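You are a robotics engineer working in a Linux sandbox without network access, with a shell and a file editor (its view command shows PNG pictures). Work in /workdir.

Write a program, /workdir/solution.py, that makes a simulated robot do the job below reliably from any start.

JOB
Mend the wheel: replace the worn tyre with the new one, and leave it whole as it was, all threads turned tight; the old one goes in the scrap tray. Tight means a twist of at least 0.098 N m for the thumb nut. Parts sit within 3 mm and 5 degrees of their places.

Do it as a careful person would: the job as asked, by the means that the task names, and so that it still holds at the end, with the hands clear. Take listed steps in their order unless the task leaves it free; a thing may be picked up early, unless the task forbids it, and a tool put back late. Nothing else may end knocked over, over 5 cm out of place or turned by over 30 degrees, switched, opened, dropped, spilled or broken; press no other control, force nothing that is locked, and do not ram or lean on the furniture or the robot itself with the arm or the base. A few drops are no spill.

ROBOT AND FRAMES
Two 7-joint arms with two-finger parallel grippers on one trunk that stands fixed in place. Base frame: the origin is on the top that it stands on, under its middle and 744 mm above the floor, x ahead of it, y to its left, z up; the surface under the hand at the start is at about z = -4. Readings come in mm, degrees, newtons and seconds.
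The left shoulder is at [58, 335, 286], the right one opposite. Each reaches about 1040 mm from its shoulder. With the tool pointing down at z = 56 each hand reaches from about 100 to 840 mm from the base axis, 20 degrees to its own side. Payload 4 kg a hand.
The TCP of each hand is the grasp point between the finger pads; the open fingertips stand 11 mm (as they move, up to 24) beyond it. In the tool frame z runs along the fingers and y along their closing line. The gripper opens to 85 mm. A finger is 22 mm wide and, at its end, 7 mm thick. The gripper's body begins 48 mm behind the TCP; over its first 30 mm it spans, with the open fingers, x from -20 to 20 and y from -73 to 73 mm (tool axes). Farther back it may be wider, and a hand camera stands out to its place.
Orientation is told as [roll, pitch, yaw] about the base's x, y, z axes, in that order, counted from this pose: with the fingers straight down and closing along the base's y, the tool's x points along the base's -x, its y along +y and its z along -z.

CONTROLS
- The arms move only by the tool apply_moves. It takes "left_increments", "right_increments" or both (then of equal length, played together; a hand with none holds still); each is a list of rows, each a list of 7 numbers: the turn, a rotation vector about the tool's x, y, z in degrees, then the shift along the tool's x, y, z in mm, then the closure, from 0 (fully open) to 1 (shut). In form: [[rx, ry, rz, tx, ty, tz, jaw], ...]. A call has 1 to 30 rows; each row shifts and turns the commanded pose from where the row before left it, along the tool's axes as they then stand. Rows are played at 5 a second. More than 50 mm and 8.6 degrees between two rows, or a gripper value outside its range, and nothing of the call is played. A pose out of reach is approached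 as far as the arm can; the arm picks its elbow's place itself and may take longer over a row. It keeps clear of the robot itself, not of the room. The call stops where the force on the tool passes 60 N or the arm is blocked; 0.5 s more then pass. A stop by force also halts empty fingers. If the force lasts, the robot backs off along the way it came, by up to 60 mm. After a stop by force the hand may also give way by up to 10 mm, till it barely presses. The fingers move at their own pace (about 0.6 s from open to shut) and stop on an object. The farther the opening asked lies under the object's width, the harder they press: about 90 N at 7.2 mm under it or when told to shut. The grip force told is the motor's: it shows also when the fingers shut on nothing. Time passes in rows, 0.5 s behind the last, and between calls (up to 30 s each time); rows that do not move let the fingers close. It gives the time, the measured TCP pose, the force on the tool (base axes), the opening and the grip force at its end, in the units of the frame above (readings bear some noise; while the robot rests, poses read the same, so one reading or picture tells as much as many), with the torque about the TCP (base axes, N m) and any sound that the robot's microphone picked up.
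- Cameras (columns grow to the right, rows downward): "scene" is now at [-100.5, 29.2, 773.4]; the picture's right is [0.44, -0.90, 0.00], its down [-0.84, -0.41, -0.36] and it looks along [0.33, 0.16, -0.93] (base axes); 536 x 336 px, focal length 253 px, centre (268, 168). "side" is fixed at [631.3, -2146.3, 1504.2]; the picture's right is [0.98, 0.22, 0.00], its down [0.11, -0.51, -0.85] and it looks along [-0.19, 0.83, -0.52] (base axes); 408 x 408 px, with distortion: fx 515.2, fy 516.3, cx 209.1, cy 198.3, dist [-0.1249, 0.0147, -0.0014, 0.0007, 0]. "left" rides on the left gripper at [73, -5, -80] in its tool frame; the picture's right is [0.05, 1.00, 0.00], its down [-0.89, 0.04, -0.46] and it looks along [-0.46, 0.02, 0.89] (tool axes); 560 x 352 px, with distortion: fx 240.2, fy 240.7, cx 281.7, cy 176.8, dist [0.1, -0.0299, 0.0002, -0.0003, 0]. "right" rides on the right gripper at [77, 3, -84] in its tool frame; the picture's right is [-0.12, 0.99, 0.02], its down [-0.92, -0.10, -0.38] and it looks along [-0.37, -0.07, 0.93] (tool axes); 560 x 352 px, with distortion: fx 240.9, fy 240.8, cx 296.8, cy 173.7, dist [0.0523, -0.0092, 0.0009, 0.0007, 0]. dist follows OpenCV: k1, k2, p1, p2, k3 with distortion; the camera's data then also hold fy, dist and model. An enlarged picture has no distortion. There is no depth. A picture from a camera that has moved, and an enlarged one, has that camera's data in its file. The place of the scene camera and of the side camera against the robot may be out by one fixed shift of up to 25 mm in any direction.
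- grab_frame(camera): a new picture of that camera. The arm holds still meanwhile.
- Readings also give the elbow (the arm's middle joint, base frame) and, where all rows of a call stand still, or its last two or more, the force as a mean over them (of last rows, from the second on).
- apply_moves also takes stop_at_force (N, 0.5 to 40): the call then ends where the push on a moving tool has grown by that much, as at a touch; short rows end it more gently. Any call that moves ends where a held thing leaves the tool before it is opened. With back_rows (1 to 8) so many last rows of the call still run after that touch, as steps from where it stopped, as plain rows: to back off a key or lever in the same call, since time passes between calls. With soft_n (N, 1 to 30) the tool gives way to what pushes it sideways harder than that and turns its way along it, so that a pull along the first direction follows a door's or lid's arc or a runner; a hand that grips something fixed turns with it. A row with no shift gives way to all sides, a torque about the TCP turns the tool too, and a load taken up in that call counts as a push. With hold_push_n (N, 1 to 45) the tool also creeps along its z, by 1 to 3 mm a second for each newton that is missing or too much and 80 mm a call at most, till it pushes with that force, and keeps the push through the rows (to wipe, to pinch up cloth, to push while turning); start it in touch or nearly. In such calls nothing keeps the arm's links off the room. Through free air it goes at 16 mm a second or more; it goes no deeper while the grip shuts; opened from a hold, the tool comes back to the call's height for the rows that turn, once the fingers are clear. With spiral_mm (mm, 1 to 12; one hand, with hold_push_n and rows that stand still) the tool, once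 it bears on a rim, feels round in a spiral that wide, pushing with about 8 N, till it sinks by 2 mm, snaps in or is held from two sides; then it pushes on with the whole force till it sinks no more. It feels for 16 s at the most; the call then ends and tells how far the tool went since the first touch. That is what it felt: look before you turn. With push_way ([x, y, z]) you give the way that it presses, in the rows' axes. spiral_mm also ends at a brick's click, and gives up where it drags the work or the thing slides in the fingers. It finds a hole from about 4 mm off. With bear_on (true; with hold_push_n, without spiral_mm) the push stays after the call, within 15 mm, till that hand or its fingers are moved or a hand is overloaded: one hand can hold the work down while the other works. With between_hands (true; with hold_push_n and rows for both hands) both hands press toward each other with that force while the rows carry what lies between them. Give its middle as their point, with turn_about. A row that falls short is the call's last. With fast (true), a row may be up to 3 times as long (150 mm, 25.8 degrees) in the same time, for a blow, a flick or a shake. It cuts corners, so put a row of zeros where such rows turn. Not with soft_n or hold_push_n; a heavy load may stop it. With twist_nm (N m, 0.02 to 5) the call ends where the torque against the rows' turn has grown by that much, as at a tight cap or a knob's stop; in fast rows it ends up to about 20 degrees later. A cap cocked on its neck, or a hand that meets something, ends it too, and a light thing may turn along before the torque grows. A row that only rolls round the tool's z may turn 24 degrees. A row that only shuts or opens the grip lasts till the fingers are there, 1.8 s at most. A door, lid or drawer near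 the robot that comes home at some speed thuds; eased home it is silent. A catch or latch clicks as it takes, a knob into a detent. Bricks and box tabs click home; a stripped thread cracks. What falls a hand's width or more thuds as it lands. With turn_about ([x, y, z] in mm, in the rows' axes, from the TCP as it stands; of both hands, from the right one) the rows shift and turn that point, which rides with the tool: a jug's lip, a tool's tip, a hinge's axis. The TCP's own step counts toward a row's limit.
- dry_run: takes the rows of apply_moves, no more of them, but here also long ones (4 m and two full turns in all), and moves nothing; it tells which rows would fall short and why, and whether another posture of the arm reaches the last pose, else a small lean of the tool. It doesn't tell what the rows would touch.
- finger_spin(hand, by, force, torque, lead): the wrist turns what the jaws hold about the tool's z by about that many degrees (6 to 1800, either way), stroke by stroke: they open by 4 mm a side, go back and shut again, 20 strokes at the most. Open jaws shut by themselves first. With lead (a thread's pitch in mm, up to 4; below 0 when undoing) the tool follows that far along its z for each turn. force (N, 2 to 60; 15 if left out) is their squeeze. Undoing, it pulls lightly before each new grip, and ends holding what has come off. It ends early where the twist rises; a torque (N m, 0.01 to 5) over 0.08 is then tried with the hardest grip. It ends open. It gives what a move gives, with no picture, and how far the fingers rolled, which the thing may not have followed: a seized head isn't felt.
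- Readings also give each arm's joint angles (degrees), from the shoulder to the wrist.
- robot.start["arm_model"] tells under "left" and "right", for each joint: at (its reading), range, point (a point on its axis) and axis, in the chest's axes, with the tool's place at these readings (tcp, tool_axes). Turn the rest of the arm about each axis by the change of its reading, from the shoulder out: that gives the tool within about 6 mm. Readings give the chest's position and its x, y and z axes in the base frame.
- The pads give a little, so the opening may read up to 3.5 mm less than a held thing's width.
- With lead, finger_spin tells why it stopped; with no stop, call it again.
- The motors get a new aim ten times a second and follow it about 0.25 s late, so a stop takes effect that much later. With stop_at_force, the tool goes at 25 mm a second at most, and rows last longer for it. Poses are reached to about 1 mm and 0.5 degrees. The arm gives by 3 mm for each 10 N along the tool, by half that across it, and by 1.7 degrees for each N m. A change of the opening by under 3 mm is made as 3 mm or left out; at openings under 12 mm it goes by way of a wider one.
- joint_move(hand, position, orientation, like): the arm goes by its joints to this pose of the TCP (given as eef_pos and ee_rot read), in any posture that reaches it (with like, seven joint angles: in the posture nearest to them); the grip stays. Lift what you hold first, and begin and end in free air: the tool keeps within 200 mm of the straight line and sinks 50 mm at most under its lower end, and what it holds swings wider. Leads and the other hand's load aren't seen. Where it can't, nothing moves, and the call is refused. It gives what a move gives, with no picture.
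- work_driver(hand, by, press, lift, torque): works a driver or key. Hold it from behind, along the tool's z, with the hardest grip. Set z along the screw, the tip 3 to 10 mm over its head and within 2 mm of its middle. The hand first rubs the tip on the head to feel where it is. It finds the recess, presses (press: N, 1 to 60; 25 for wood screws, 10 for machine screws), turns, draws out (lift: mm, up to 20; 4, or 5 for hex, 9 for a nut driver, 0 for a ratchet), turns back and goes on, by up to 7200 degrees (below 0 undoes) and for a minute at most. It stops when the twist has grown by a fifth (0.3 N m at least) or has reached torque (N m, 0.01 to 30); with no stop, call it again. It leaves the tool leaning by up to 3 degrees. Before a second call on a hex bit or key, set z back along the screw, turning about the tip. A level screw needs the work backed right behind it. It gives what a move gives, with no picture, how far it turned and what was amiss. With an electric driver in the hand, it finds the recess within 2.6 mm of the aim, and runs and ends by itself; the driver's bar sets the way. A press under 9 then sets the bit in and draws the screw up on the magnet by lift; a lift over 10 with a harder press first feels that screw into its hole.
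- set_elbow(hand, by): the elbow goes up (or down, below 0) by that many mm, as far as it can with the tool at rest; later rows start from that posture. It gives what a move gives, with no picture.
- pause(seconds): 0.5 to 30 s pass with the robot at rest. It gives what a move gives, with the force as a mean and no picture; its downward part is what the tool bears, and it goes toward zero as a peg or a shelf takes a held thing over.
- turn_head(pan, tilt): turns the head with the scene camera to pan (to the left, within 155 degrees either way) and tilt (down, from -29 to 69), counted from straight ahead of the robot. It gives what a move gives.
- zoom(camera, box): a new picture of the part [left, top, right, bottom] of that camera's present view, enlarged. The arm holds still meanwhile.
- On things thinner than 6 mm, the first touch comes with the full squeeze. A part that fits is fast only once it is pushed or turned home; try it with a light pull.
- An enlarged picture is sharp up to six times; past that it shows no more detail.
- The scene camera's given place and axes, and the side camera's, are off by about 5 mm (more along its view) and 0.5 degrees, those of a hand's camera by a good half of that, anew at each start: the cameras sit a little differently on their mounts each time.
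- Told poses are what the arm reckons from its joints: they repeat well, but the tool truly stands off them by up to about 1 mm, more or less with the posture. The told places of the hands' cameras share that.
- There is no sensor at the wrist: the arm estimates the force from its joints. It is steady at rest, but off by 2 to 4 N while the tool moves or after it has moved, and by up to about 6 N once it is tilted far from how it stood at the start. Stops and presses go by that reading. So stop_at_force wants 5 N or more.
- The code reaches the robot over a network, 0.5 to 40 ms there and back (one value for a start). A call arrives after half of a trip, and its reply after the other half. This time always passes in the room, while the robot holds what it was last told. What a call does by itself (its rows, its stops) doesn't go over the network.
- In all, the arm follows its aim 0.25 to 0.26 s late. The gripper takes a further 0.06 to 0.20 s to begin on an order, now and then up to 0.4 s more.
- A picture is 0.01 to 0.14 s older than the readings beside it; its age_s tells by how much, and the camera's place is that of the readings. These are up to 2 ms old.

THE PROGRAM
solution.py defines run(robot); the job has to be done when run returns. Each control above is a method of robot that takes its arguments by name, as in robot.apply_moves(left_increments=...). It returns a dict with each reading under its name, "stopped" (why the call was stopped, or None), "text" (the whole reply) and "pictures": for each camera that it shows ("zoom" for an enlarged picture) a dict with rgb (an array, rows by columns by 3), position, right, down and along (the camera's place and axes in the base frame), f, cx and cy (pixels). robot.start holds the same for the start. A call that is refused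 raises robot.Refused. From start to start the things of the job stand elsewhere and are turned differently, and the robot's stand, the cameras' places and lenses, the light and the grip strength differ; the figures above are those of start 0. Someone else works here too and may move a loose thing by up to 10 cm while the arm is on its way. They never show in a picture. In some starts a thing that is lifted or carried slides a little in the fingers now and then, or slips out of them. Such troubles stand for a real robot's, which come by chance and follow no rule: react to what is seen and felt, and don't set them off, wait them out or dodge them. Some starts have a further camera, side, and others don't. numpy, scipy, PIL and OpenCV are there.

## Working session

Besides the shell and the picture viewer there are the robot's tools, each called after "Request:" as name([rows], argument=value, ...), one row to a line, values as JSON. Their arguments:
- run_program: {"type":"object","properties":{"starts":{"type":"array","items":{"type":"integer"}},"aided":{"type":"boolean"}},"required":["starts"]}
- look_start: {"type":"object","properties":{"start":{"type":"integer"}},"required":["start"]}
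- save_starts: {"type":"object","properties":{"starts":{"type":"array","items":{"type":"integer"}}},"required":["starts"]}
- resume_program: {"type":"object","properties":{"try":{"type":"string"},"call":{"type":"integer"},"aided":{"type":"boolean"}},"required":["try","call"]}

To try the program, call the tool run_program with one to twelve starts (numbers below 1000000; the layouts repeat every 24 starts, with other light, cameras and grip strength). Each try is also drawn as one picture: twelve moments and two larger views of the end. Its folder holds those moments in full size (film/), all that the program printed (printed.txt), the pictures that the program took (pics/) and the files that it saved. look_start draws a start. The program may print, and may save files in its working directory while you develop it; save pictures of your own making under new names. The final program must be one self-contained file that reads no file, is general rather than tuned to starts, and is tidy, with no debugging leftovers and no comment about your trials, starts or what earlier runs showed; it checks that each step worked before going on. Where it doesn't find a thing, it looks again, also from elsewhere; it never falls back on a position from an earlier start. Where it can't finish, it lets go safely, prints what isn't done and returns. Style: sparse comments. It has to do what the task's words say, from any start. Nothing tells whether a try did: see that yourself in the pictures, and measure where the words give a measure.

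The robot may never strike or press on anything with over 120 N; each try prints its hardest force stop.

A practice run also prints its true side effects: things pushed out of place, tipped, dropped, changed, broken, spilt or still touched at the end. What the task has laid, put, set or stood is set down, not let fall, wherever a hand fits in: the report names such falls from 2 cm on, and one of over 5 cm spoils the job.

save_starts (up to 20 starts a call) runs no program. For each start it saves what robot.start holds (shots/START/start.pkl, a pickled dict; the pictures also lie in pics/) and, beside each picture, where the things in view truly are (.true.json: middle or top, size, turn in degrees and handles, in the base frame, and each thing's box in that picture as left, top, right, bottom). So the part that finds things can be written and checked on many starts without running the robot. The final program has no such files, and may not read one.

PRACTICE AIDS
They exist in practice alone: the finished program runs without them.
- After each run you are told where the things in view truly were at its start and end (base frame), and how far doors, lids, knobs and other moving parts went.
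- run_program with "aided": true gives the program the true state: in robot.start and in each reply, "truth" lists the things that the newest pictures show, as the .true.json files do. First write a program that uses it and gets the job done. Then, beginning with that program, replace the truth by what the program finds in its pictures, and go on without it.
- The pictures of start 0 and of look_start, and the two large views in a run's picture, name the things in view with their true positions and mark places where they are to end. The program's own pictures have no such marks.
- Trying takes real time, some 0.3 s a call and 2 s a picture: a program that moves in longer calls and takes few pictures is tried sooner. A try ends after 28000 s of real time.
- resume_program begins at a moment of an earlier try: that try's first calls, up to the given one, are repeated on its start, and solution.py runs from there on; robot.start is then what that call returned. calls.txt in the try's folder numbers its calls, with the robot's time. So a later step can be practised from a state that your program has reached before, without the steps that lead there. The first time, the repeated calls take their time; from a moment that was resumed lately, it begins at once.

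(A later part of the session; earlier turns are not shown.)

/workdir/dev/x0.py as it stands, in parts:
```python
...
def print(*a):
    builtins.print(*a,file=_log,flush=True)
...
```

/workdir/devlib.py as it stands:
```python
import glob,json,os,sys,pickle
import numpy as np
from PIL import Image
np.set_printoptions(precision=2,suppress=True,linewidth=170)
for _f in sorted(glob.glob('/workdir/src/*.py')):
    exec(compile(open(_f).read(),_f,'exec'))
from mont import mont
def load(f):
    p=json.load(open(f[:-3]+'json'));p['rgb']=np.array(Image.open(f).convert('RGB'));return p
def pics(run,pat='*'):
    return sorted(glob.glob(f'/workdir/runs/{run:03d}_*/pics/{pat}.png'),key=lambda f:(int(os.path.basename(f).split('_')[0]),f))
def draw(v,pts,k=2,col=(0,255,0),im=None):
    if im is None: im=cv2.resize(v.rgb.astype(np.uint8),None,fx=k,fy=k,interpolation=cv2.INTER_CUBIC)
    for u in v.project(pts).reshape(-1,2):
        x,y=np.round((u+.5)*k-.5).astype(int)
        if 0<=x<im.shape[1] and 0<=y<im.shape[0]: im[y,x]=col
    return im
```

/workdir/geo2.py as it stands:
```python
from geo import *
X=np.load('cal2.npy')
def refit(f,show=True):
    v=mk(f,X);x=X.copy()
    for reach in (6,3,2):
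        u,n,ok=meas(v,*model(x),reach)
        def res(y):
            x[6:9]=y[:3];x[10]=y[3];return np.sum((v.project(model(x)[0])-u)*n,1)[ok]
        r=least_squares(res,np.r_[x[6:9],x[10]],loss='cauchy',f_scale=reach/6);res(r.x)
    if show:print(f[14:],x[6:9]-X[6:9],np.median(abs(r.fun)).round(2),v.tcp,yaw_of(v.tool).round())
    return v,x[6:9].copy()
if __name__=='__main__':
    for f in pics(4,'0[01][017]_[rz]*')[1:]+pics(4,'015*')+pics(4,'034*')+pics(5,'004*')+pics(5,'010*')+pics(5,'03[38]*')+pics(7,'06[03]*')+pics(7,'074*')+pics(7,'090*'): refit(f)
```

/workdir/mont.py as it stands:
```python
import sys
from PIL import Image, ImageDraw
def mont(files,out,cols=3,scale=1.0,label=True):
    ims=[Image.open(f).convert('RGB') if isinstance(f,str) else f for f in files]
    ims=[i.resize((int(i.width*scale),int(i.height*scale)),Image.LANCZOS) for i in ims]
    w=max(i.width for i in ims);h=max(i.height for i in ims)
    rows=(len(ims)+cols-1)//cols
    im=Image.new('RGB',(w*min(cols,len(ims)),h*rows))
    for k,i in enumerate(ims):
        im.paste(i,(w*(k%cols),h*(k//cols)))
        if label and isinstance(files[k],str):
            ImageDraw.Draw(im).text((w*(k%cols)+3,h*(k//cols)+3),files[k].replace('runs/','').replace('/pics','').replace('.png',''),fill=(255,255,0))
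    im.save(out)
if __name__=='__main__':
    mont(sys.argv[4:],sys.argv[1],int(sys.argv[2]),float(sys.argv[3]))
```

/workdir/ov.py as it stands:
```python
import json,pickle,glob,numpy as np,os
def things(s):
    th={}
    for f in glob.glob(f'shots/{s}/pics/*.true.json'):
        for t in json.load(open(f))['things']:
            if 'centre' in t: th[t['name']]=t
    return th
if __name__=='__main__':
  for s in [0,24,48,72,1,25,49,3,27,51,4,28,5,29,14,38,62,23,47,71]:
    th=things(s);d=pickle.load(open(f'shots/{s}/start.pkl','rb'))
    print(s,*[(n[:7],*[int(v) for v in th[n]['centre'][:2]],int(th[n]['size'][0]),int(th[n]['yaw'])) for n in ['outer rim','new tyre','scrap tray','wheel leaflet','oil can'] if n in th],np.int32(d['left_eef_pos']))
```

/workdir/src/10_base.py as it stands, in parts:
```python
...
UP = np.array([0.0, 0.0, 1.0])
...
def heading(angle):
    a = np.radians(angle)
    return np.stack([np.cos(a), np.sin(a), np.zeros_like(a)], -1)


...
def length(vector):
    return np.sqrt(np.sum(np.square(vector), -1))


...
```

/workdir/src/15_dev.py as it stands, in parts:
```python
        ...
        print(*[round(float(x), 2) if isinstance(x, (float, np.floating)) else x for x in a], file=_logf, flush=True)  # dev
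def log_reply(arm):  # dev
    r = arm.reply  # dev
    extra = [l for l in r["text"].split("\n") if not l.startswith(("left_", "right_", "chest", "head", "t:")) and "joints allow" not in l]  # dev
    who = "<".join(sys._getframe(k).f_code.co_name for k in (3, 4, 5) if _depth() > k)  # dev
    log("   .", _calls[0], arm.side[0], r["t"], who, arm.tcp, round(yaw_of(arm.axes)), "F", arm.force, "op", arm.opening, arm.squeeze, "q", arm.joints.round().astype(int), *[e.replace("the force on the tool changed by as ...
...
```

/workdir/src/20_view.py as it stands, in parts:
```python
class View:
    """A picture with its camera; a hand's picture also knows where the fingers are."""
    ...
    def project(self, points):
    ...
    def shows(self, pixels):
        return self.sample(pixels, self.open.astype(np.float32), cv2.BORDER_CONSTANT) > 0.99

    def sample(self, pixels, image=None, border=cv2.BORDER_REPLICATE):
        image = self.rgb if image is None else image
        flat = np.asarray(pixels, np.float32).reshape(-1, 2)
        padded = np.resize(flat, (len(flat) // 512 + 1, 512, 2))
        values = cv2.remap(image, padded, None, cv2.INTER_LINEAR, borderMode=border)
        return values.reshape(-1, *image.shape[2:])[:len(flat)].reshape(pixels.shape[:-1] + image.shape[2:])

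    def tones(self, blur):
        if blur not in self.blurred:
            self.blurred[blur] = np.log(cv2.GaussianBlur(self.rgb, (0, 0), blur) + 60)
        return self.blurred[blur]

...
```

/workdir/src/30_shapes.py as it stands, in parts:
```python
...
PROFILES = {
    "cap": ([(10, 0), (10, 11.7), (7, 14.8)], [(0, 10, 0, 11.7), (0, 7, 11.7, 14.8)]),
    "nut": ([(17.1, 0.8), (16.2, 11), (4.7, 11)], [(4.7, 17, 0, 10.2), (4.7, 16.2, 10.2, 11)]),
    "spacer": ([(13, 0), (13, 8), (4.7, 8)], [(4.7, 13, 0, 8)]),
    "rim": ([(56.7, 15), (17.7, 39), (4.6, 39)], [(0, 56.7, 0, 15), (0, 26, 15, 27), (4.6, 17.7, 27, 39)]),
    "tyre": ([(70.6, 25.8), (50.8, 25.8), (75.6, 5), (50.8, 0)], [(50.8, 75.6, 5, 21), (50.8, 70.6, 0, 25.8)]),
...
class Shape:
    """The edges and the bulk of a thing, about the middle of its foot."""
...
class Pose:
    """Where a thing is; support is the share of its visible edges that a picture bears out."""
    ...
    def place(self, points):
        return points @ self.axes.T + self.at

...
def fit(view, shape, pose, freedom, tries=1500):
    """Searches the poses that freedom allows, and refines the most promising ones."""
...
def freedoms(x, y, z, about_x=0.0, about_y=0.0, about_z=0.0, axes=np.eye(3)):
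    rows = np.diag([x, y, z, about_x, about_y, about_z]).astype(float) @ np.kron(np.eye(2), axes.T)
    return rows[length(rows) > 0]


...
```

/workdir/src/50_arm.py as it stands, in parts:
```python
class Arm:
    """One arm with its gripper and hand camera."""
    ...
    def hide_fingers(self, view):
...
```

View /workdir/m.png

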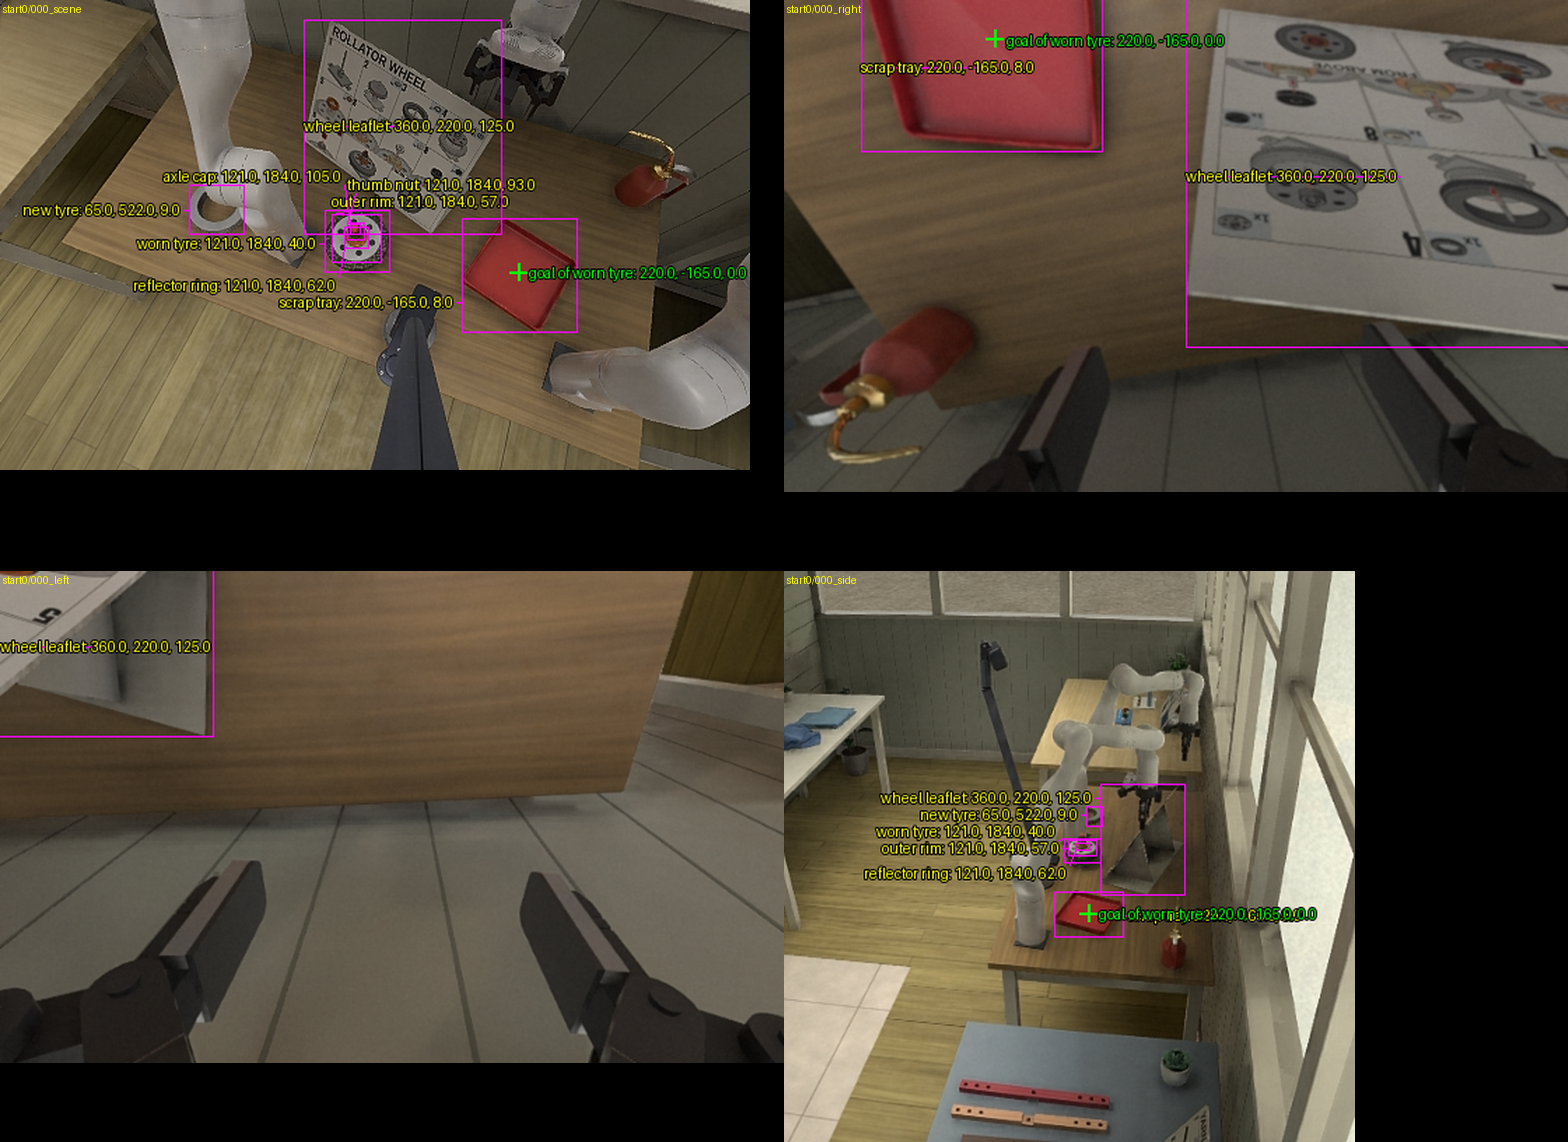

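```bash
cd /workdir && python3 mont.py m.png 4 0.93 $(for s in $(seq 0 23); do ls shots/$s/pics/*scene.png; done); python3 - <<'E'
from ov import *
for s in range(24):
    th=things(s);d=pickle.load(open(f'shots/{s}/start.pkl','rb'))
    print(s,*[(n[:5],*[int(v) for v in th[n]['centre'][:2]],int(th[n]['size'][0]),int(th[n]['yaw'])) for n in ['outer rim','new tyre','scrap tray','wheel leaflet','oil can'] if n in th],d['head pan, tilt'])
E
```

```text
0 ('outer', 121, 184, 106, -84) ('new t', 65, 522, 142, -50) ('scrap', 220, -165, 186, -101) ('wheel', 360, 220, 407, -104) [26.1, 68.8]
1 ('outer', 52, 152, 112, 134) ('new t', -164, 364, 150, -96) ('scrap', 345, -155, 197, -172) [18.0, 68.8]
2 ('outer', 155, 135, 113, -96) ('new t', 259, 380, 151, -27) ('scrap', 235, -122, 199, -139) ('wheel', 506, 16, 430, -92) [21.9, 68.8]
3 ('outer', 118, 191, 108, 94) ('new t', 161, -18, 144, -60) ('scrap', 111, 574, 190, 89) [23.9, 68.8]
4 ('outer', 104, -127, 106, -45) ('new t', -153, 124, 141, -125) ('scrap', 265, -331, 186, -51) ('wheel', 319, 83, 429, -55) [15.7, 68.8]
5 ('outer', 273, -308, 107, -40) ('new t', 144, -106, 142, 180) ('scrap', 478, -555, 187, -44) ('wheel', 473, -67, 423, -43) [-45.2, 58.4]
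6 ('outer', 164, -89, 108, -83) ('new t', 194, -483, 144, 102) ('wheel', 427, -15, 388, -85) ('oil c', 566, -515, 172, -124) [-36.9, 68.8]
7 ('outer', 172, -2, 107, 84) ('new t', 269, -249, 142, -59) ('scrap', 227, 187, 188, 61) [13.9, 67.4]
8 ('outer', 135, 173, 106, -89) ('new t', 249, 449, 142, -63) ('scrap', 276, -172, 186, -88) ('wheel', 494, 75, 405, -93) [19.0, 65.0]
9 ('outer', 87, -185, 108, -94) ('new t', 168, 28, 143, -125) ('wheel', 407, -152, 404, -81) ('oil c', 375, -771, 192, -136) [-43.2, 68.8]
10 ('outer', 83, 145, 109, -91) ('new t', 180, 491, 145, 127) ('wheel', 358, 72, 402, -96) [13.1, 61.6]
11 ('outer', 176, -158, 109, -84) ('new t', 177, 48, 146, 168) ('scrap', 280, -398, 192, -77) ('wheel', 516, -162, 419, -84) ('oil c', 571, -696, 201, -145) [-20.8, 60.8]
12 ('outer', 161, -167, 112, -93) ('new t', 160, 81, 150, 68) ('scrap', 179, -516, 197, -95) ('wheel', 455, -118, 420, -94) ('oil c', 538, -646, 181, -128) [-21.1, 67.4]
13 ('outer', 171, -48, 107, -83) ('new t', 149, 158, 143, 23) ('scrap', 269, -346, 188, -29) ('wheel', 509, 59, 454, -80) ('oil c', 577, -487, 198, -78) [-17.4, 63.8]
14 ('outer', 142, 95, 112, 89) ('new t', 65, 489, 149, -110) ('scrap', 237, -110, 196, 81) [31.7, 68.8]
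15 ('outer', 199, 221, 106, -96) ('new t', 245, -182, 141, 2) ('scrap', 212, 572, 185, -122) ('wheel', 450, 188, 432, -107) [23.6, 68.8]
16 ('outer', 195, 205, 109, -96) ('new t', 212, 512, 145, -152) ('scrap', 177, -16, 191, -107) ('wheel', 472, 142, 414, -89) [28.8, 67.4]
17 ('outer', 66, -181, 113, -95) ('new t', 167, 109, 150, 79) ('scrap', 108, -566, 198, -137) ('wheel', 406, -225, 435, -87) ('oil c', 432, -680, 190, -80) [-28.3, 68.9]
18 ('outer', 154, 189, 108, -85) ('new t', 147, 502, 144, -75) ('scrap', 263, -192, 190, -73) ('wheel', 476, 243, 414, -75) [21.4, 67.6]
19 ('outer', 144, 159, 110, -87) ('new t', 190, 508, 147, 86) ('scrap', 268, -119, 194, -40) ('wheel', 466, 300, 402, -92) [17.6, 67.5]
20 ('outer', 177, -202, 108, -90) ('new t', 157, -474, 145, -177) ('wheel', 518, -163, 450, -84) ('oil c', 530, -691, 175, -91) [-24.2, 69.6]
21 ('outer', 147, -189, 111, -95) ('new t', 216, -14, 148, -138) ('scrap', 192, -557, 195, -151) ('wheel', 494, -272, 423, -92) ('oil c', 443, -710, 194, -123) [-31.5, 64.2]
22 ('outer', 121, -156, 110, -96) ('new t', 85, -515, 146, 98) ('wheel', 411, -275, 429, -93) ('oil c', 408, -703, 201, -153) [-39.4, 68.8]
23 ('outer', 192, 222, 106, -96) ('new t', 466, 481, 142, -124) ('scrap', 180, -43, 186, -106) ('wheel', 439, 111, 417, -93) ('oil c', 515, -306, 188, -160) [21.2, 63.7]
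```

View /workdir/m.png

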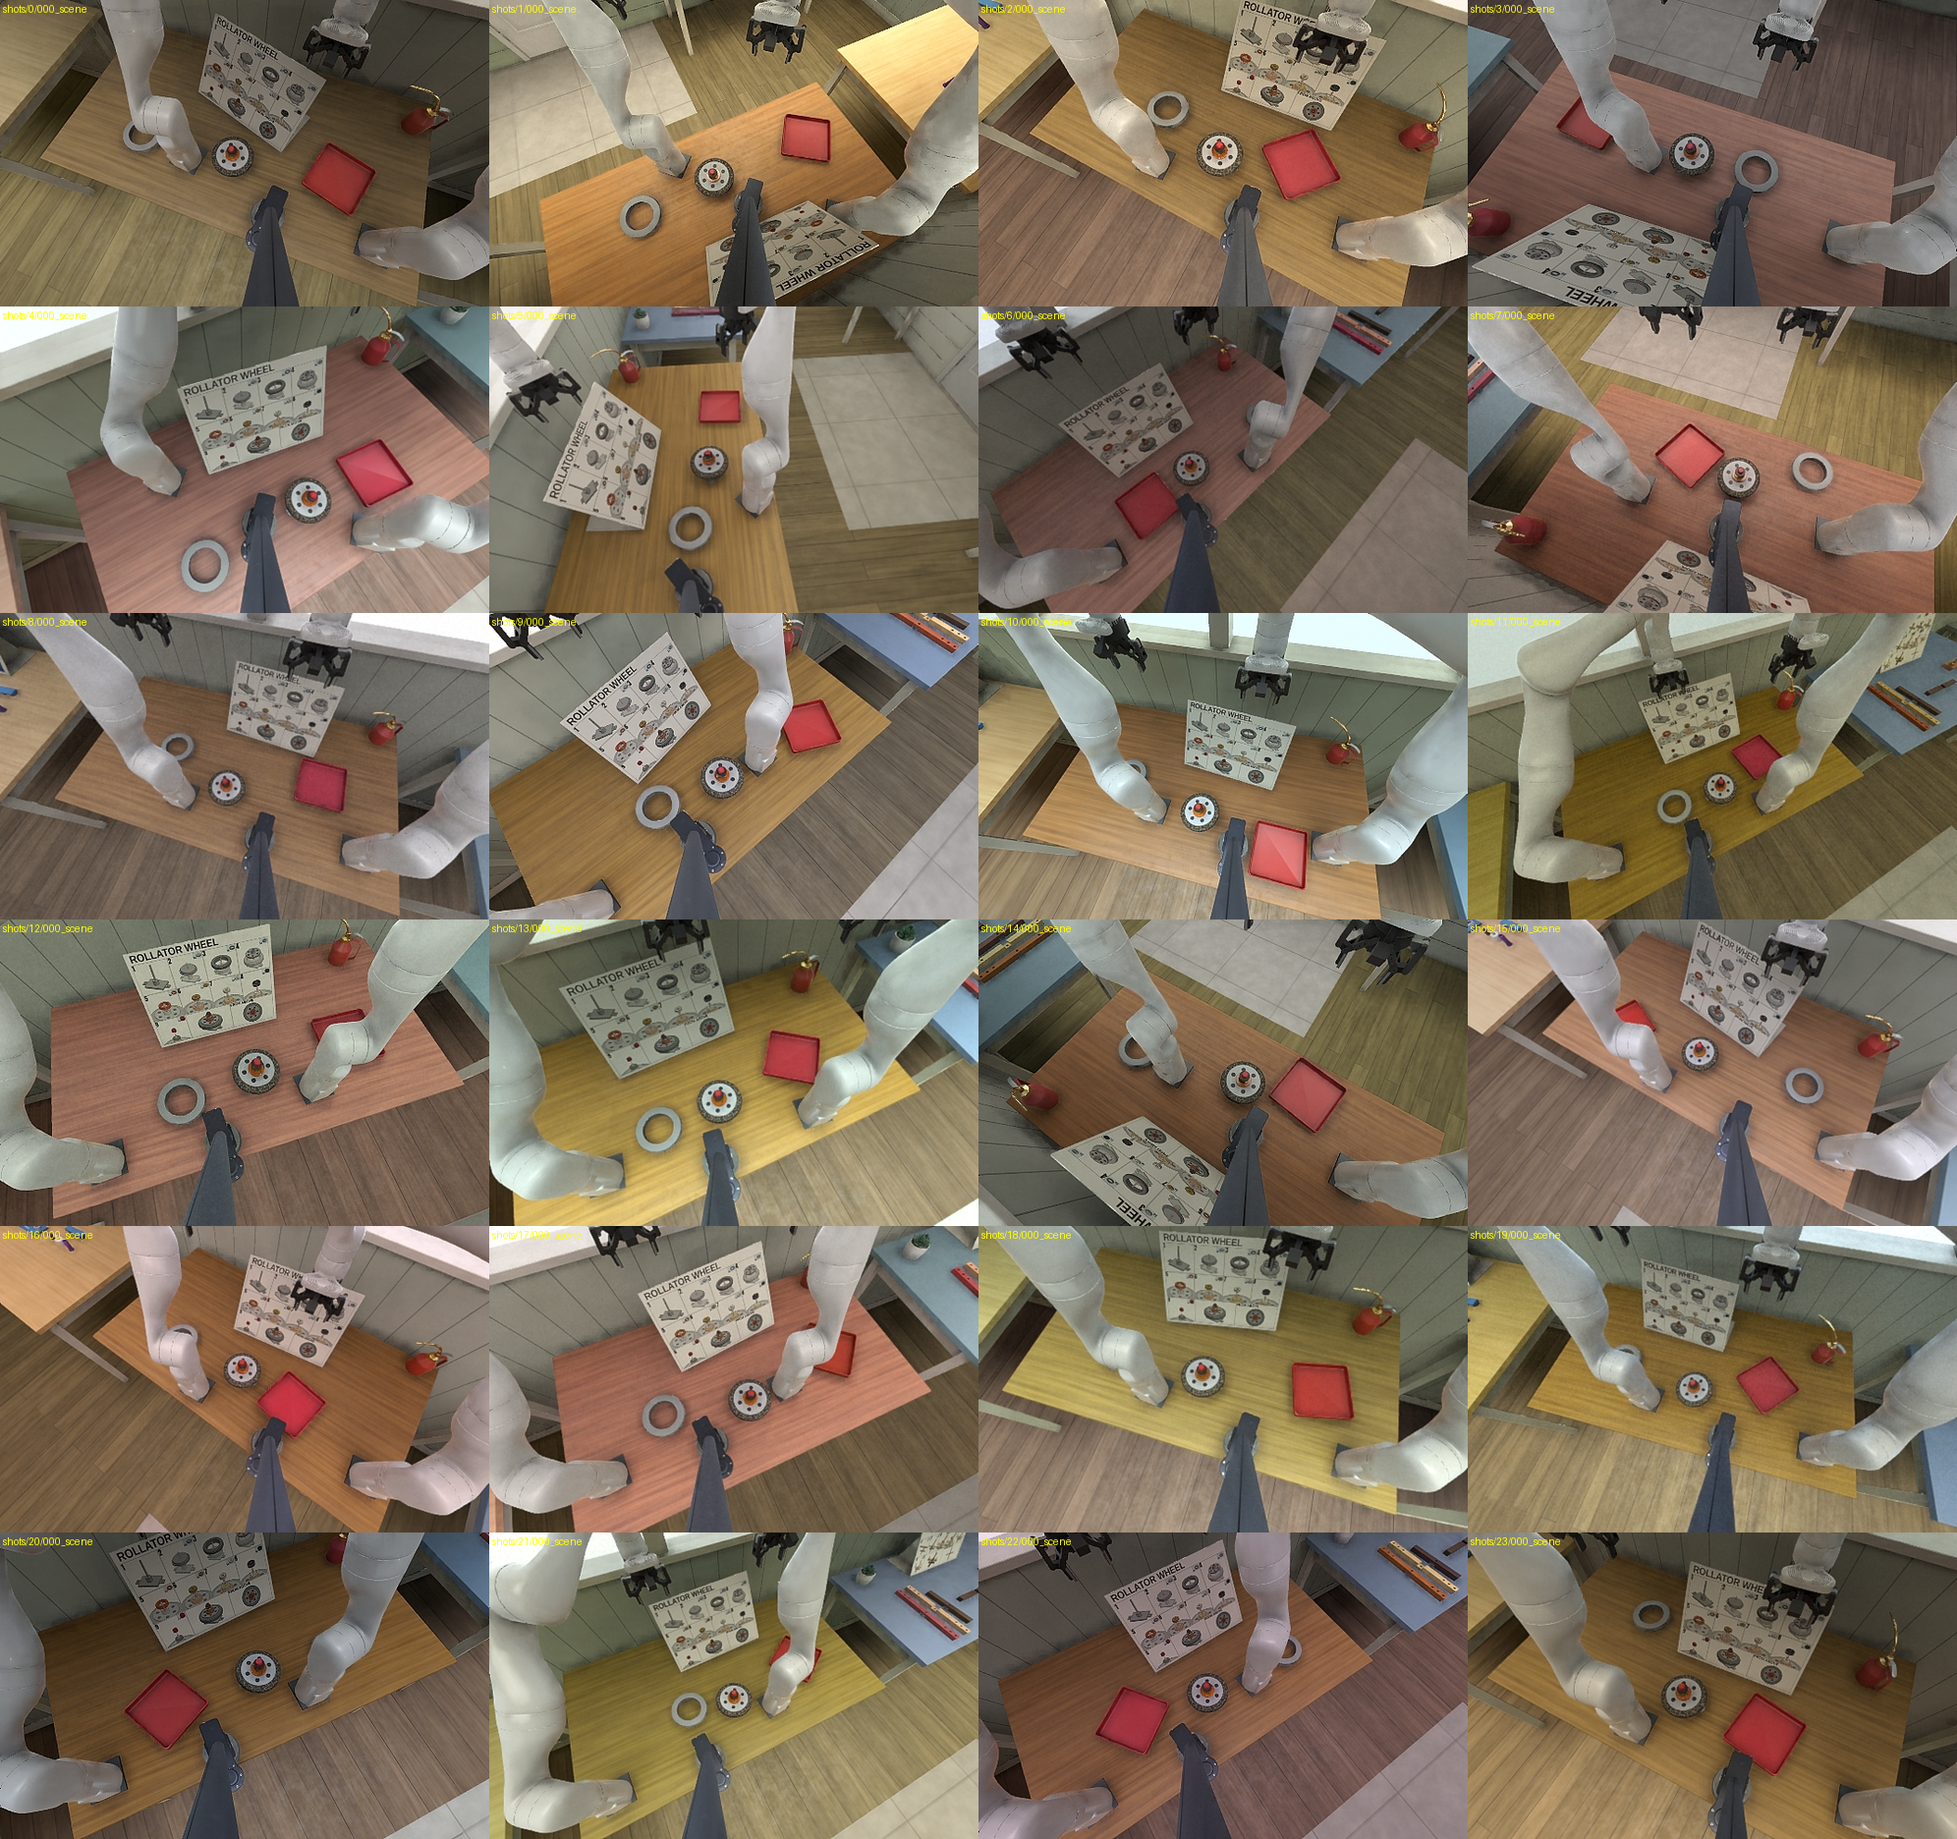

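```bash
cd /workdir && ls runs/014_start15/pics runs/014_start7/pics | tr '\n' ' '; cat geo3.py; ls runs/005_start2/pics/*.png runs/006_start2/pics/*.png runs/007_start2/pics/*.png | sed 's/runs.//; s/_start2.pics//' | tr '\n' ' '; cat runs/014_start5/log.txt | cut -c1-220 | tail -12
```

```text
runs/014_start15/pics: 000_left.json 000_left.png 000_right.json 000_right.png 000_scene.json 000_scene.png 000_side.json 000_side.png 002_scene.json 002_scene.png 004_scene.json 004_scene.png 006_scene.json 006_scene.png 011_zoom.json 011_zoom.png 013_zoom.json 013_zoom.png 016_zoom.json 016_zoom.png 018_right.json 018_right.png 022_left.json 022_left.png  runs/014_start7/pics: 000_left.json 000_left.png 000_right.json 000_right.png 000_scene.json 000_scene.png 002_scene.json 002_scene.png 004_scene.json 004_scene.png 006_scene.json 006_scene.png 011_zoom.json 011_zoom.png 013_zoom.json 013_zoom.png 016_zoom.json 016_zoom.png 018_right.json 018_right.png 024_left.json 024_left.png from geo2 import *
def acc(vs,rr,zz,top=14):
    a=np.arange(90)*4.;R,Z=np.meshgrid(rr,zz);S=0
    for v,c in vs:
        P=c+R[...,None,None]*heading(a)+Z[...,None,None]*UP
        u=v.project(P);t=v.project(P+.1*heading(a+90))-u;t/=length(t)[...,None];n=t[...,::-1]*[1,-1]
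        im=v.tones(.7)
        gn=length(v.sample(u+.6*n,im)-v.sample(u-.6*n,im));gt=length(v.sample(u+.6*t,im)-v.sample(u-.6*t,im))
        g2=np.maximum(length(v.sample(u+1.4*n,im)-v.sample(u+.2*n,im)),length(v.sample(u-1.4*n,im)-v.sample(u-.2*n,im)))
        S=S+np.mean(np.tanh(np.maximum(gn-4*gt,0)/.02)*(gn>g2)*v.shows(u),-1)/len(vs)
    S=ndimage.gaussian_filter(S,.7);pk=np.argwhere(S==ndimage.maximum_filter(S,7));pk=sorted(pk,key=lambda p:-S[tuple(p)])[:top]
    print(' '.join(f'({rr[j]:.1f},{zz[i]:.1f}:{S[i,j]:.2f})' for i,j in pk))
def W(*fs): return [refit(f,False) for f in fs]
A=np.arange
if __name__=='__main__':
  print('cap');acc(W(*pics(4,'011*'),*pics(5,'010*')),A(3,14,.15),A(40,62,.15),6)
  print('nut');acc(W(*pics(5,'033*')),A(1,20,.15),A(30,58,.15),10)
  print('spacer');acc(W(*pics(7,'074*')),A(1,20,.15),A(20,58,.15),10)
  print('bush');acc(W(*pics(7,'090*')),A(1,28,.15),A(-2,30,.15),12)
  print('tyre');acc(W(*pics(4,'010*'),*pics(7,'090*'),*pics(5,'004*')),A(55,80,.25),A(-32,2,.25),8)
  c=X[6:9]+[.2,0,0]
  print('inner');acc([(mk(f,X),c) for f in pics(7,'138*')+pics(7,'106*')+pics(7,'122*')],A(42,78,.2),A(-34,0,.2),10)
  print('axle');acc([(mk(f,X),c) for f in pics(7,'138*')+pics(7,'106*')+pics(7,'122*')],A(1,7,.1),A(-24,60,.2),6)
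005/000_left.png 005/000_right.png 005/000_scene.png 005/000_side.png 005/004_right.png 005/010_zoom.png 005/019_zoom.png 005/027_zoom.png 005/033_zoom.png 005/038_zoom.png 005/041_zoom.png 005/044_zoom.png 005/047_zoom.png 006/048_zoom.png 006/051_zoom.png 006/054_zoom.png 006/057_zoom.png 007/059_zoom.png 007/060_zoom.png 007/063_zoom.png 007/069_zoom.png 007/074_zoom.png 007/079_zoom.png 007/085_zoom.png 007/090_zoom.png 007/095_zoom.png 007/101_zoom.png 007/106_zoom.png 007/110_zoom.png 007/117_zoom.png 007/122_zoom.png 007/126_zoom.png 007/133_zoom.png 007/137_right.png 007/138_zoom.png    . 6 r 0.0 __init__<run<<module> [ 389.8 -562.6  334.7] 0 F [0. 0. 0.] op 85.1 0.0 q [ -16   13   25   87   -6   81 -139]
   . 7 r 11.1 play<move<run [299.8 -98.8 328.9] 0 F [-0.4  0.8  0. ] op 85.1 0.1 q [ -79  -44  -67   97  -40  100 -169]
   . 8 r 12.4 play<move<run [ 299.5 -100.1  329.1] -24 F [-0.5  0.8  0.6] op 85.1 0.0 q [ -90  -59  -51   98  -49  118 -175] right hand out of reach, approached as far as the arm can: row 4 (row 4: joint 6, 7 at its end 
   . 9 r 27.5 call<repose<run [ 299.6 -100.1  329.1] -24 F [-0.2  0.1  1. ] op 85.1 0.1 q [ 41   3  -2  99   0  78 112]
   . 10 r 31.0 play<move<run [184.1 -76.2 159.2] -140 F [-0.4  0.3  0.7] op 85.1 0.1 q [ 62  10  -2 128   1  42 -26]
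   . 12 r 32.9 play<move<run [184.4 -76.1  99.5] -90 F [0.7 0.4 0. ] op 85.1 0.1 q [ 53  19 -13 132   8  29  18]
   . 14 r 36.0 play<move<run [184.7 -76.1  69.5] 170 F [-1.6  1.5  1.7] op 85.1 0.0 q [ 75  24  14 136 -15  22 -57]
   . 16 r 38.0 play<move<run [ 144.  -106.   110.1] -140 F [ 0.3 -0.1 -0.1] op 85.1 0.0 q [ 60  24  -1 125  -8  50 -14]
   . 17 l 0.0 __init__<run<<module> [542.3 -40.9 318.2] 0 F [0. 0. 0.] op 85.1 0.1 q [ 36  45  -5  37   4  98 141]
   . 18 l 40.7 play<move<run [391.7 239.6 366.3] -1 F [-2.6 -0.8  3.4] op 85.1 0.2 q [  8   4  -5  92  -2  84 168] the left forearm leant on something, up to 26 N stops so far: 1 stopped in row 11 (left hand): the arm wa
   . 19 l 44.4 play<move<run [391.9 238.7 370.3] -1 F [-2.2  0.5  1.7] op 85.1 0.0 q [-50  21 -88  90  20  87 143] the left upper arm leant on something, up to 56 N hardest press of base, trunk or arm so far: 53 N stops 
   . 20 l 48.9 call<repose<run [392.3 238.3 370.2] -1 F [0.5 0.5 1.3] op 85.1 0.1 q [ 12   3  -2  91  -1  84 167] the left upper arm leant on something, up to 20 N hardest press of base, trunk or arm so far: 53 N stops s
```

```bash
cd /workdir && for s in 5 7 15; do cat runs/014_start$s/log.txt | cut -c1-520 | sed 's/play<move<run//; s/op 85.[0-9] 0.[0-9]//'; echo; done; cat kin.py | head -40; ls runs/014_start5 runs/014_start5/film
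```

```text
   . 6 r 0.0 __init__<run<<module> [ 389.8 -562.6  334.7] 0 F [0. 0. 0.]  q [ -16   13   25   87   -6   81 -139]
   . 7 r 11.1  [299.8 -98.8 328.9] 0 F [-0.4  0.8  0. ]  q [ -79  -44  -67   97  -40  100 -169]
   . 8 r 12.4  [ 299.5 -100.1  329.1] -24 F [-0.5  0.8  0.6]  q [ -90  -59  -51   98  -49  118 -175] right hand out of reach, approached as far as the arm can: row 4 (row 4: joint 6, 7 at its end (1 is at the shoulder); short by 1.0 mm and 6.0 degrees)
   . 9 r 27.5 call<repose<run [ 299.6 -100.1  329.1] -24 F [-0.2  0.1  1. ]  q [ 41   3  -2  99   0  78 112]
   . 10 r 31.0  [184.1 -76.2 159.2] -140 F [-0.4  0.3  0.7]  q [ 62  10  -2 128   1  42 -26]
   . 12 r 32.9  [184.4 -76.1  99.5] -90 F [0.7 0.4 0. ]  q [ 53  19 -13 132   8  29  18]
   . 14 r 36.0  [184.7 -76.1  69.5] 170 F [-1.6  1.5  1.7]  q [ 75  24  14 136 -15  22 -57]
   . 16 r 38.0  [ 144.  -106.   110.1] -140 F [ 0.3 -0.1 -0.1]  q [ 60  24  -1 125  -8  50 -14]
   . 17 l 0.0 __init__<run<<module> [542.3 -40.9 318.2] 0 F [0. 0. 0.]  q [ 36  45  -5  37   4  98 141]
   . 18 l 40.7  [391.7 239.6 366.3] -1 F [-2.6 -0.8  3.4]  q [  8   4  -5  92  -2  84 168] the left forearm leant on something, up to 26 N stops so far: 1 stopped in row 11 (left hand): the arm was blocked (hand on something outside); the commanded pose is now the measured one
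   . 19 l 44.4  [391.9 238.7 370.3] -1 F [-2.2  0.5  1.7]  q [-50  21 -88  90  20  87 143] the left upper arm leant on something, up to 56 N hardest press of base, trunk or arm so far: 53 N stops so far: 2 stopped in row 1 (left hand): the arm was blocked (upper arm on something outside); the commanded pose is now the measured one
   . 20 l 48.9 call<repose<run [392.3 238.3 370.2] -1 F [0.5 0.5 1.3]  q [ 12   3  -2  91  -1  84 167] the left upper arm leant on something, up to 20 N hardest press of base, trunk or arm so far: 53 N stops so far: 2

   . 6 r 0.0 __init__<run<<module> [537.4 -80.5 287.1] 0 F [0. 0. 0.]  q [ 13  36 -29  64  16  84 141]
   . 7 r 8.9  [ 299.8 -100.   329.7] 0 F [ 0.1  1.1 -1.2]  q [ 10   5 -36  98   3  78 133]
   . 8 r 13.0  [ 299.9 -100.3  329.7] -140 F [-0.3  1.2 -0.9]  q [ 19   5 -26  98   2  78  -6]
   . 9 r 14.7  [ 308.3 -219.8  157.1] -140 F [0.3 0.2 0. ]  q [  8  10 -18 129   4  42  12]
   . 11 r 16.6  [ 309.3 -219.1   96.2] -90 F [-0.6  0.4  0.3]  q [  4  20 -25 134  18  28  47]
   . 13 r 19.8  [ 309.8 -219.2   66.5] 170 F [-0.8 -0.4 -1. ]  q [ 27  23   5 137  -6  20 -27]
   . 15 r 21.8  [ 268.8 -249.   107. ] -140 F [ 0.1  1.1 -2.4]  q [ 23  24  -6 126   9  50   5]
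   . 16 l 0.0 __init__<run<<module> [391.2 241.8 369.3] 0 F [0. 0. 0.]  q [127 -28  79  92  27  93 133]
   . 17 l 23.3  [349.7 400.9 379.5] 0 F [ 1.  -0.6 -0.5]  q [ 98 -39  60  97  34 102 144]
   . 18 l 25.0  [298.3 475.2 368.6] -39 F [ 1.  -0.8 -0.3]  q [ 96 -55  45 101  41 118 175] left hand out of reach, approached as far as the arm can: row 6 (row 6: joint 6, 7 at its end (1 is at the shoulder); short by 16.0 mm and 7.0 degrees)
   . 19 l 40.0 call<repose<run [298.  475.3 368.6] -39 F [ 0.4 -0.7  0. ]  q [ -26   -5    6  100    1   85 -110]

   . 6 r 0.0 __init__<run<<module> [375.3  31.9 329.2] 0 F [0. 0. 0.]  q [ 52  23   6  73  -2  84 133]
   . 7 r 8.4  [ 299.4 -100.6  330.2] 0 F [ 1.4  1.1 -0.7]  q [ 48   3   5  99   0  78 137]
   . 8 r 12.5  [299.9 -99.7 330.1] -140 F [-0.7  1.2  0.4]  q [50  3  7 99  0 78 -3]
   . 9 r 14.0  [ 284.6 -152.9  161.2] -140 F [0.  0.5 0.8]  q [ 50  10  14 127  -3  43   6]
   . 11 r 15.9  [ 284.4 -151.9  100.2] -90 F [-0.8  0.1  0.4]  q [ 39  19   1 132  -1  29  52]
   . 13 r 19.1  [ 285.1 -151.8   71.2] 170 F [-0.3  0.6  0.7]  q [ 58  25  26 135 -26  25 -20]
   . 15 r 21.0  [ 244.7 -182.3  111.3] -140 F [-1.7  0.7 -0.3]  q [ 53  25  19 124  -8  52  11]
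   . 16 l 0.0 __init__<run<<module> [363.2 538.  399. ] 0 F [0. 0. 0.]  q [ -13    7   25   82   -3   91 -142]
   . 17 l 22.5  [349.2 399.2 379.2] 0 F [0.2 0.3 0.2]  q [   0   -3   13   96    1   87 -167]
   . 18 l 26.1  [199.  621.1 349.7] -115 F [-0.5  1.1  1.3]  q [-16   1  50  98   0  82   1]

import pickle,numpy as np
from scipy.spatial.transform import Rotation as Rot
np.set_printoptions(precision=2,suppress=True,linewidth=150)
for s in (0,5):
  d=pickle.load(open(f'shots/{s}/start.pkl','rb'))
  for n in ('left','right'):
    m=d['arm_model'][n]
    P=np.array(m['point'])+d['chest position'];A=np.array(m['axis']);tcp=np.array(m['tcp'])+d['chest position'];Rt=np.array(m['tool_axes']).T
    dq=np.radians(-np.array(m['at']))
    R=np.eye(3);t=np.zeros(3);out=[]
    for i in range(7):
        out.append(np.r_[R@P[i]+t,R@A[i]])
        Ri=Rot.from_rotvec(A[i]*dq[i]).as_matrix();t=t+R@(P[i]-Ri@P[i]);R=R@Ri
    if s==0: print(n);print(np.array(out))
    print(R@tcp+t,(R@Rt).T.ravel())
runs/014_start5:
calls.txt
film
film.png
log.txt
pics
printed.txt
solution.py
start.pkl

runs/014_start5/film:
00_0s.png
01_2s.png
02_4s.png
03_4s.png
04_6s.png
05_11s.png
06_27s.png
07_33s.png
08_38s.png
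09_38s.png
10_44s.png
11_49s.png
```

```bash
cd /workdir && cat > t2.py <<'E'
from devlib import *
import pickle
def mkv(run,f,side='right'):
    st=pickle.load(open(f'runs/{run}/start.pkl','rb'))
    class R: start=st
    global log_reply
    a=Arm(R,side)
    v=View(load(f'runs/{run}/pics/{f}.png'));v.tool=v.axes@a.mount.axes.T;v.tcp=v.eye-v.tool@a.mount.at;a.hide_fingers(v);return a,v
def acc(vs,rr,zz,top=14):
    a=np.arange(90)*4.;R,Z=np.meshgrid(rr,zz);S=0
    for v,c,s in vs:
        P=c+s*(R[...,None,None]*heading(a)+Z[...,None,None]*UP)
        u=v.project(P);t=v.project(P+.1*heading(a+90))-u;t/=length(t)[...,None];n=t[...,::-1]*[1,-1]
        im=v.tones(.7)
        gn=length(v.sample(u+.6*n,im)-v.sample(u-.6*n,im));gt=length(v.sample(u+.6*t,im)-v.sample(u-.6*t,im))
        g2=np.maximum(length(v.sample(u+1.4*n,im)-v.sample(u+.2*n,im)),length(v.sample(u-1.4*n,im)-v.sample(u-.2*n,im)))
        S=S+np.mean(np.tanh(np.maximum(gn-4*gt,0)/.02)*(gn>g2)*v.shows(u),-1)/len(vs)
    S=ndimage.gaussian_filter(S,.7);pk=np.argwhere(S==ndimage.maximum_filter(S,7));pk=sorted(pk,key=lambda p:-S[tuple(p)])[:top]
    print(' '.join(f'({rr[j]:.1f},{zz[i]:.1f}:{S[i,j]:.2f})' for i,j in pk))
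if __name__=='__main__':
  PROFILES['tyre']=([(50.4,25.8)],[(50.4,75.6,0,25.8)])
  ims=[];vs=[]
  for run,c,s in (('014_start15',(245,-182,-3),141.4/151),('014_start7',(269,-249,-3),142.5/151),('014_start5',(144,-106,-3),142.4/151)):
    for f in ('011_zoom','013_zoom','016_zoom' if run[-2:]!='t5' else '015_zoom'):
        a,v=mkv(run,f);sh=Shape('tyre',s)
        p=fit(v,sh,Pose(c),freedoms(5,5,6));print(p.at,p.support)
        vs.append((v,p.at,s));ims.append(Image.fromarray(draw(v,p.place(sh.points),1)))
  acc(vs,np.arange(45,80,.25),np.arange(-3,29,.25),8)
  mont(ims,'m.png',3,.9)
E
sed -i 's/^def log_reply(arm):  # dev/def log_reply(arm):  # dev/' src/15_dev.py; python3 t2.py
```

```text
[ 243.23 -180.65   -0.85] 0.9777777777777777
[ 241.73 -182.29   -0.33] 0.9487179487179487
[ 245.48 -180.22   -0.62] 0.9863013698630136
[ 265.18 -252.81   -8.27] 1.0
[ 269.1  -254.17   -8.09] 1.0
[ 263.71 -249.44   -8.1 ] 1.0Traceback (most recent call last):
  File "/workdir/t2.py", line 25, in <module>
    a,v=mkv(run,f);sh=Shape('tyre',s)
        ~~~^^^^^^^
  File "/workdir/t2.py", line 8, in mkv
    v=View(load(f'runs/{run}/pics/{f}.png'));v.tool=v.axes@a.mount.axes.T;v.tcp=v.eye-v.tool@a.mount.at;a.hide_fingers(v);return a,v
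           ~~~~^^^^^^^^^^^^^^^^^^^^^^^^^^^^
  File "/workdir/devlib.py", line 9, in load
    p=json.load(open(f[:-3]+'json'));p['rgb']=np.array(Image.open(f).convert('RGB'));return p
                ~~~~^^^^^^^^^^^^^^^
FileNotFoundError: [Errno 2] No such file or directory: 'runs/014_start5/pics/011_zoom.json'
```

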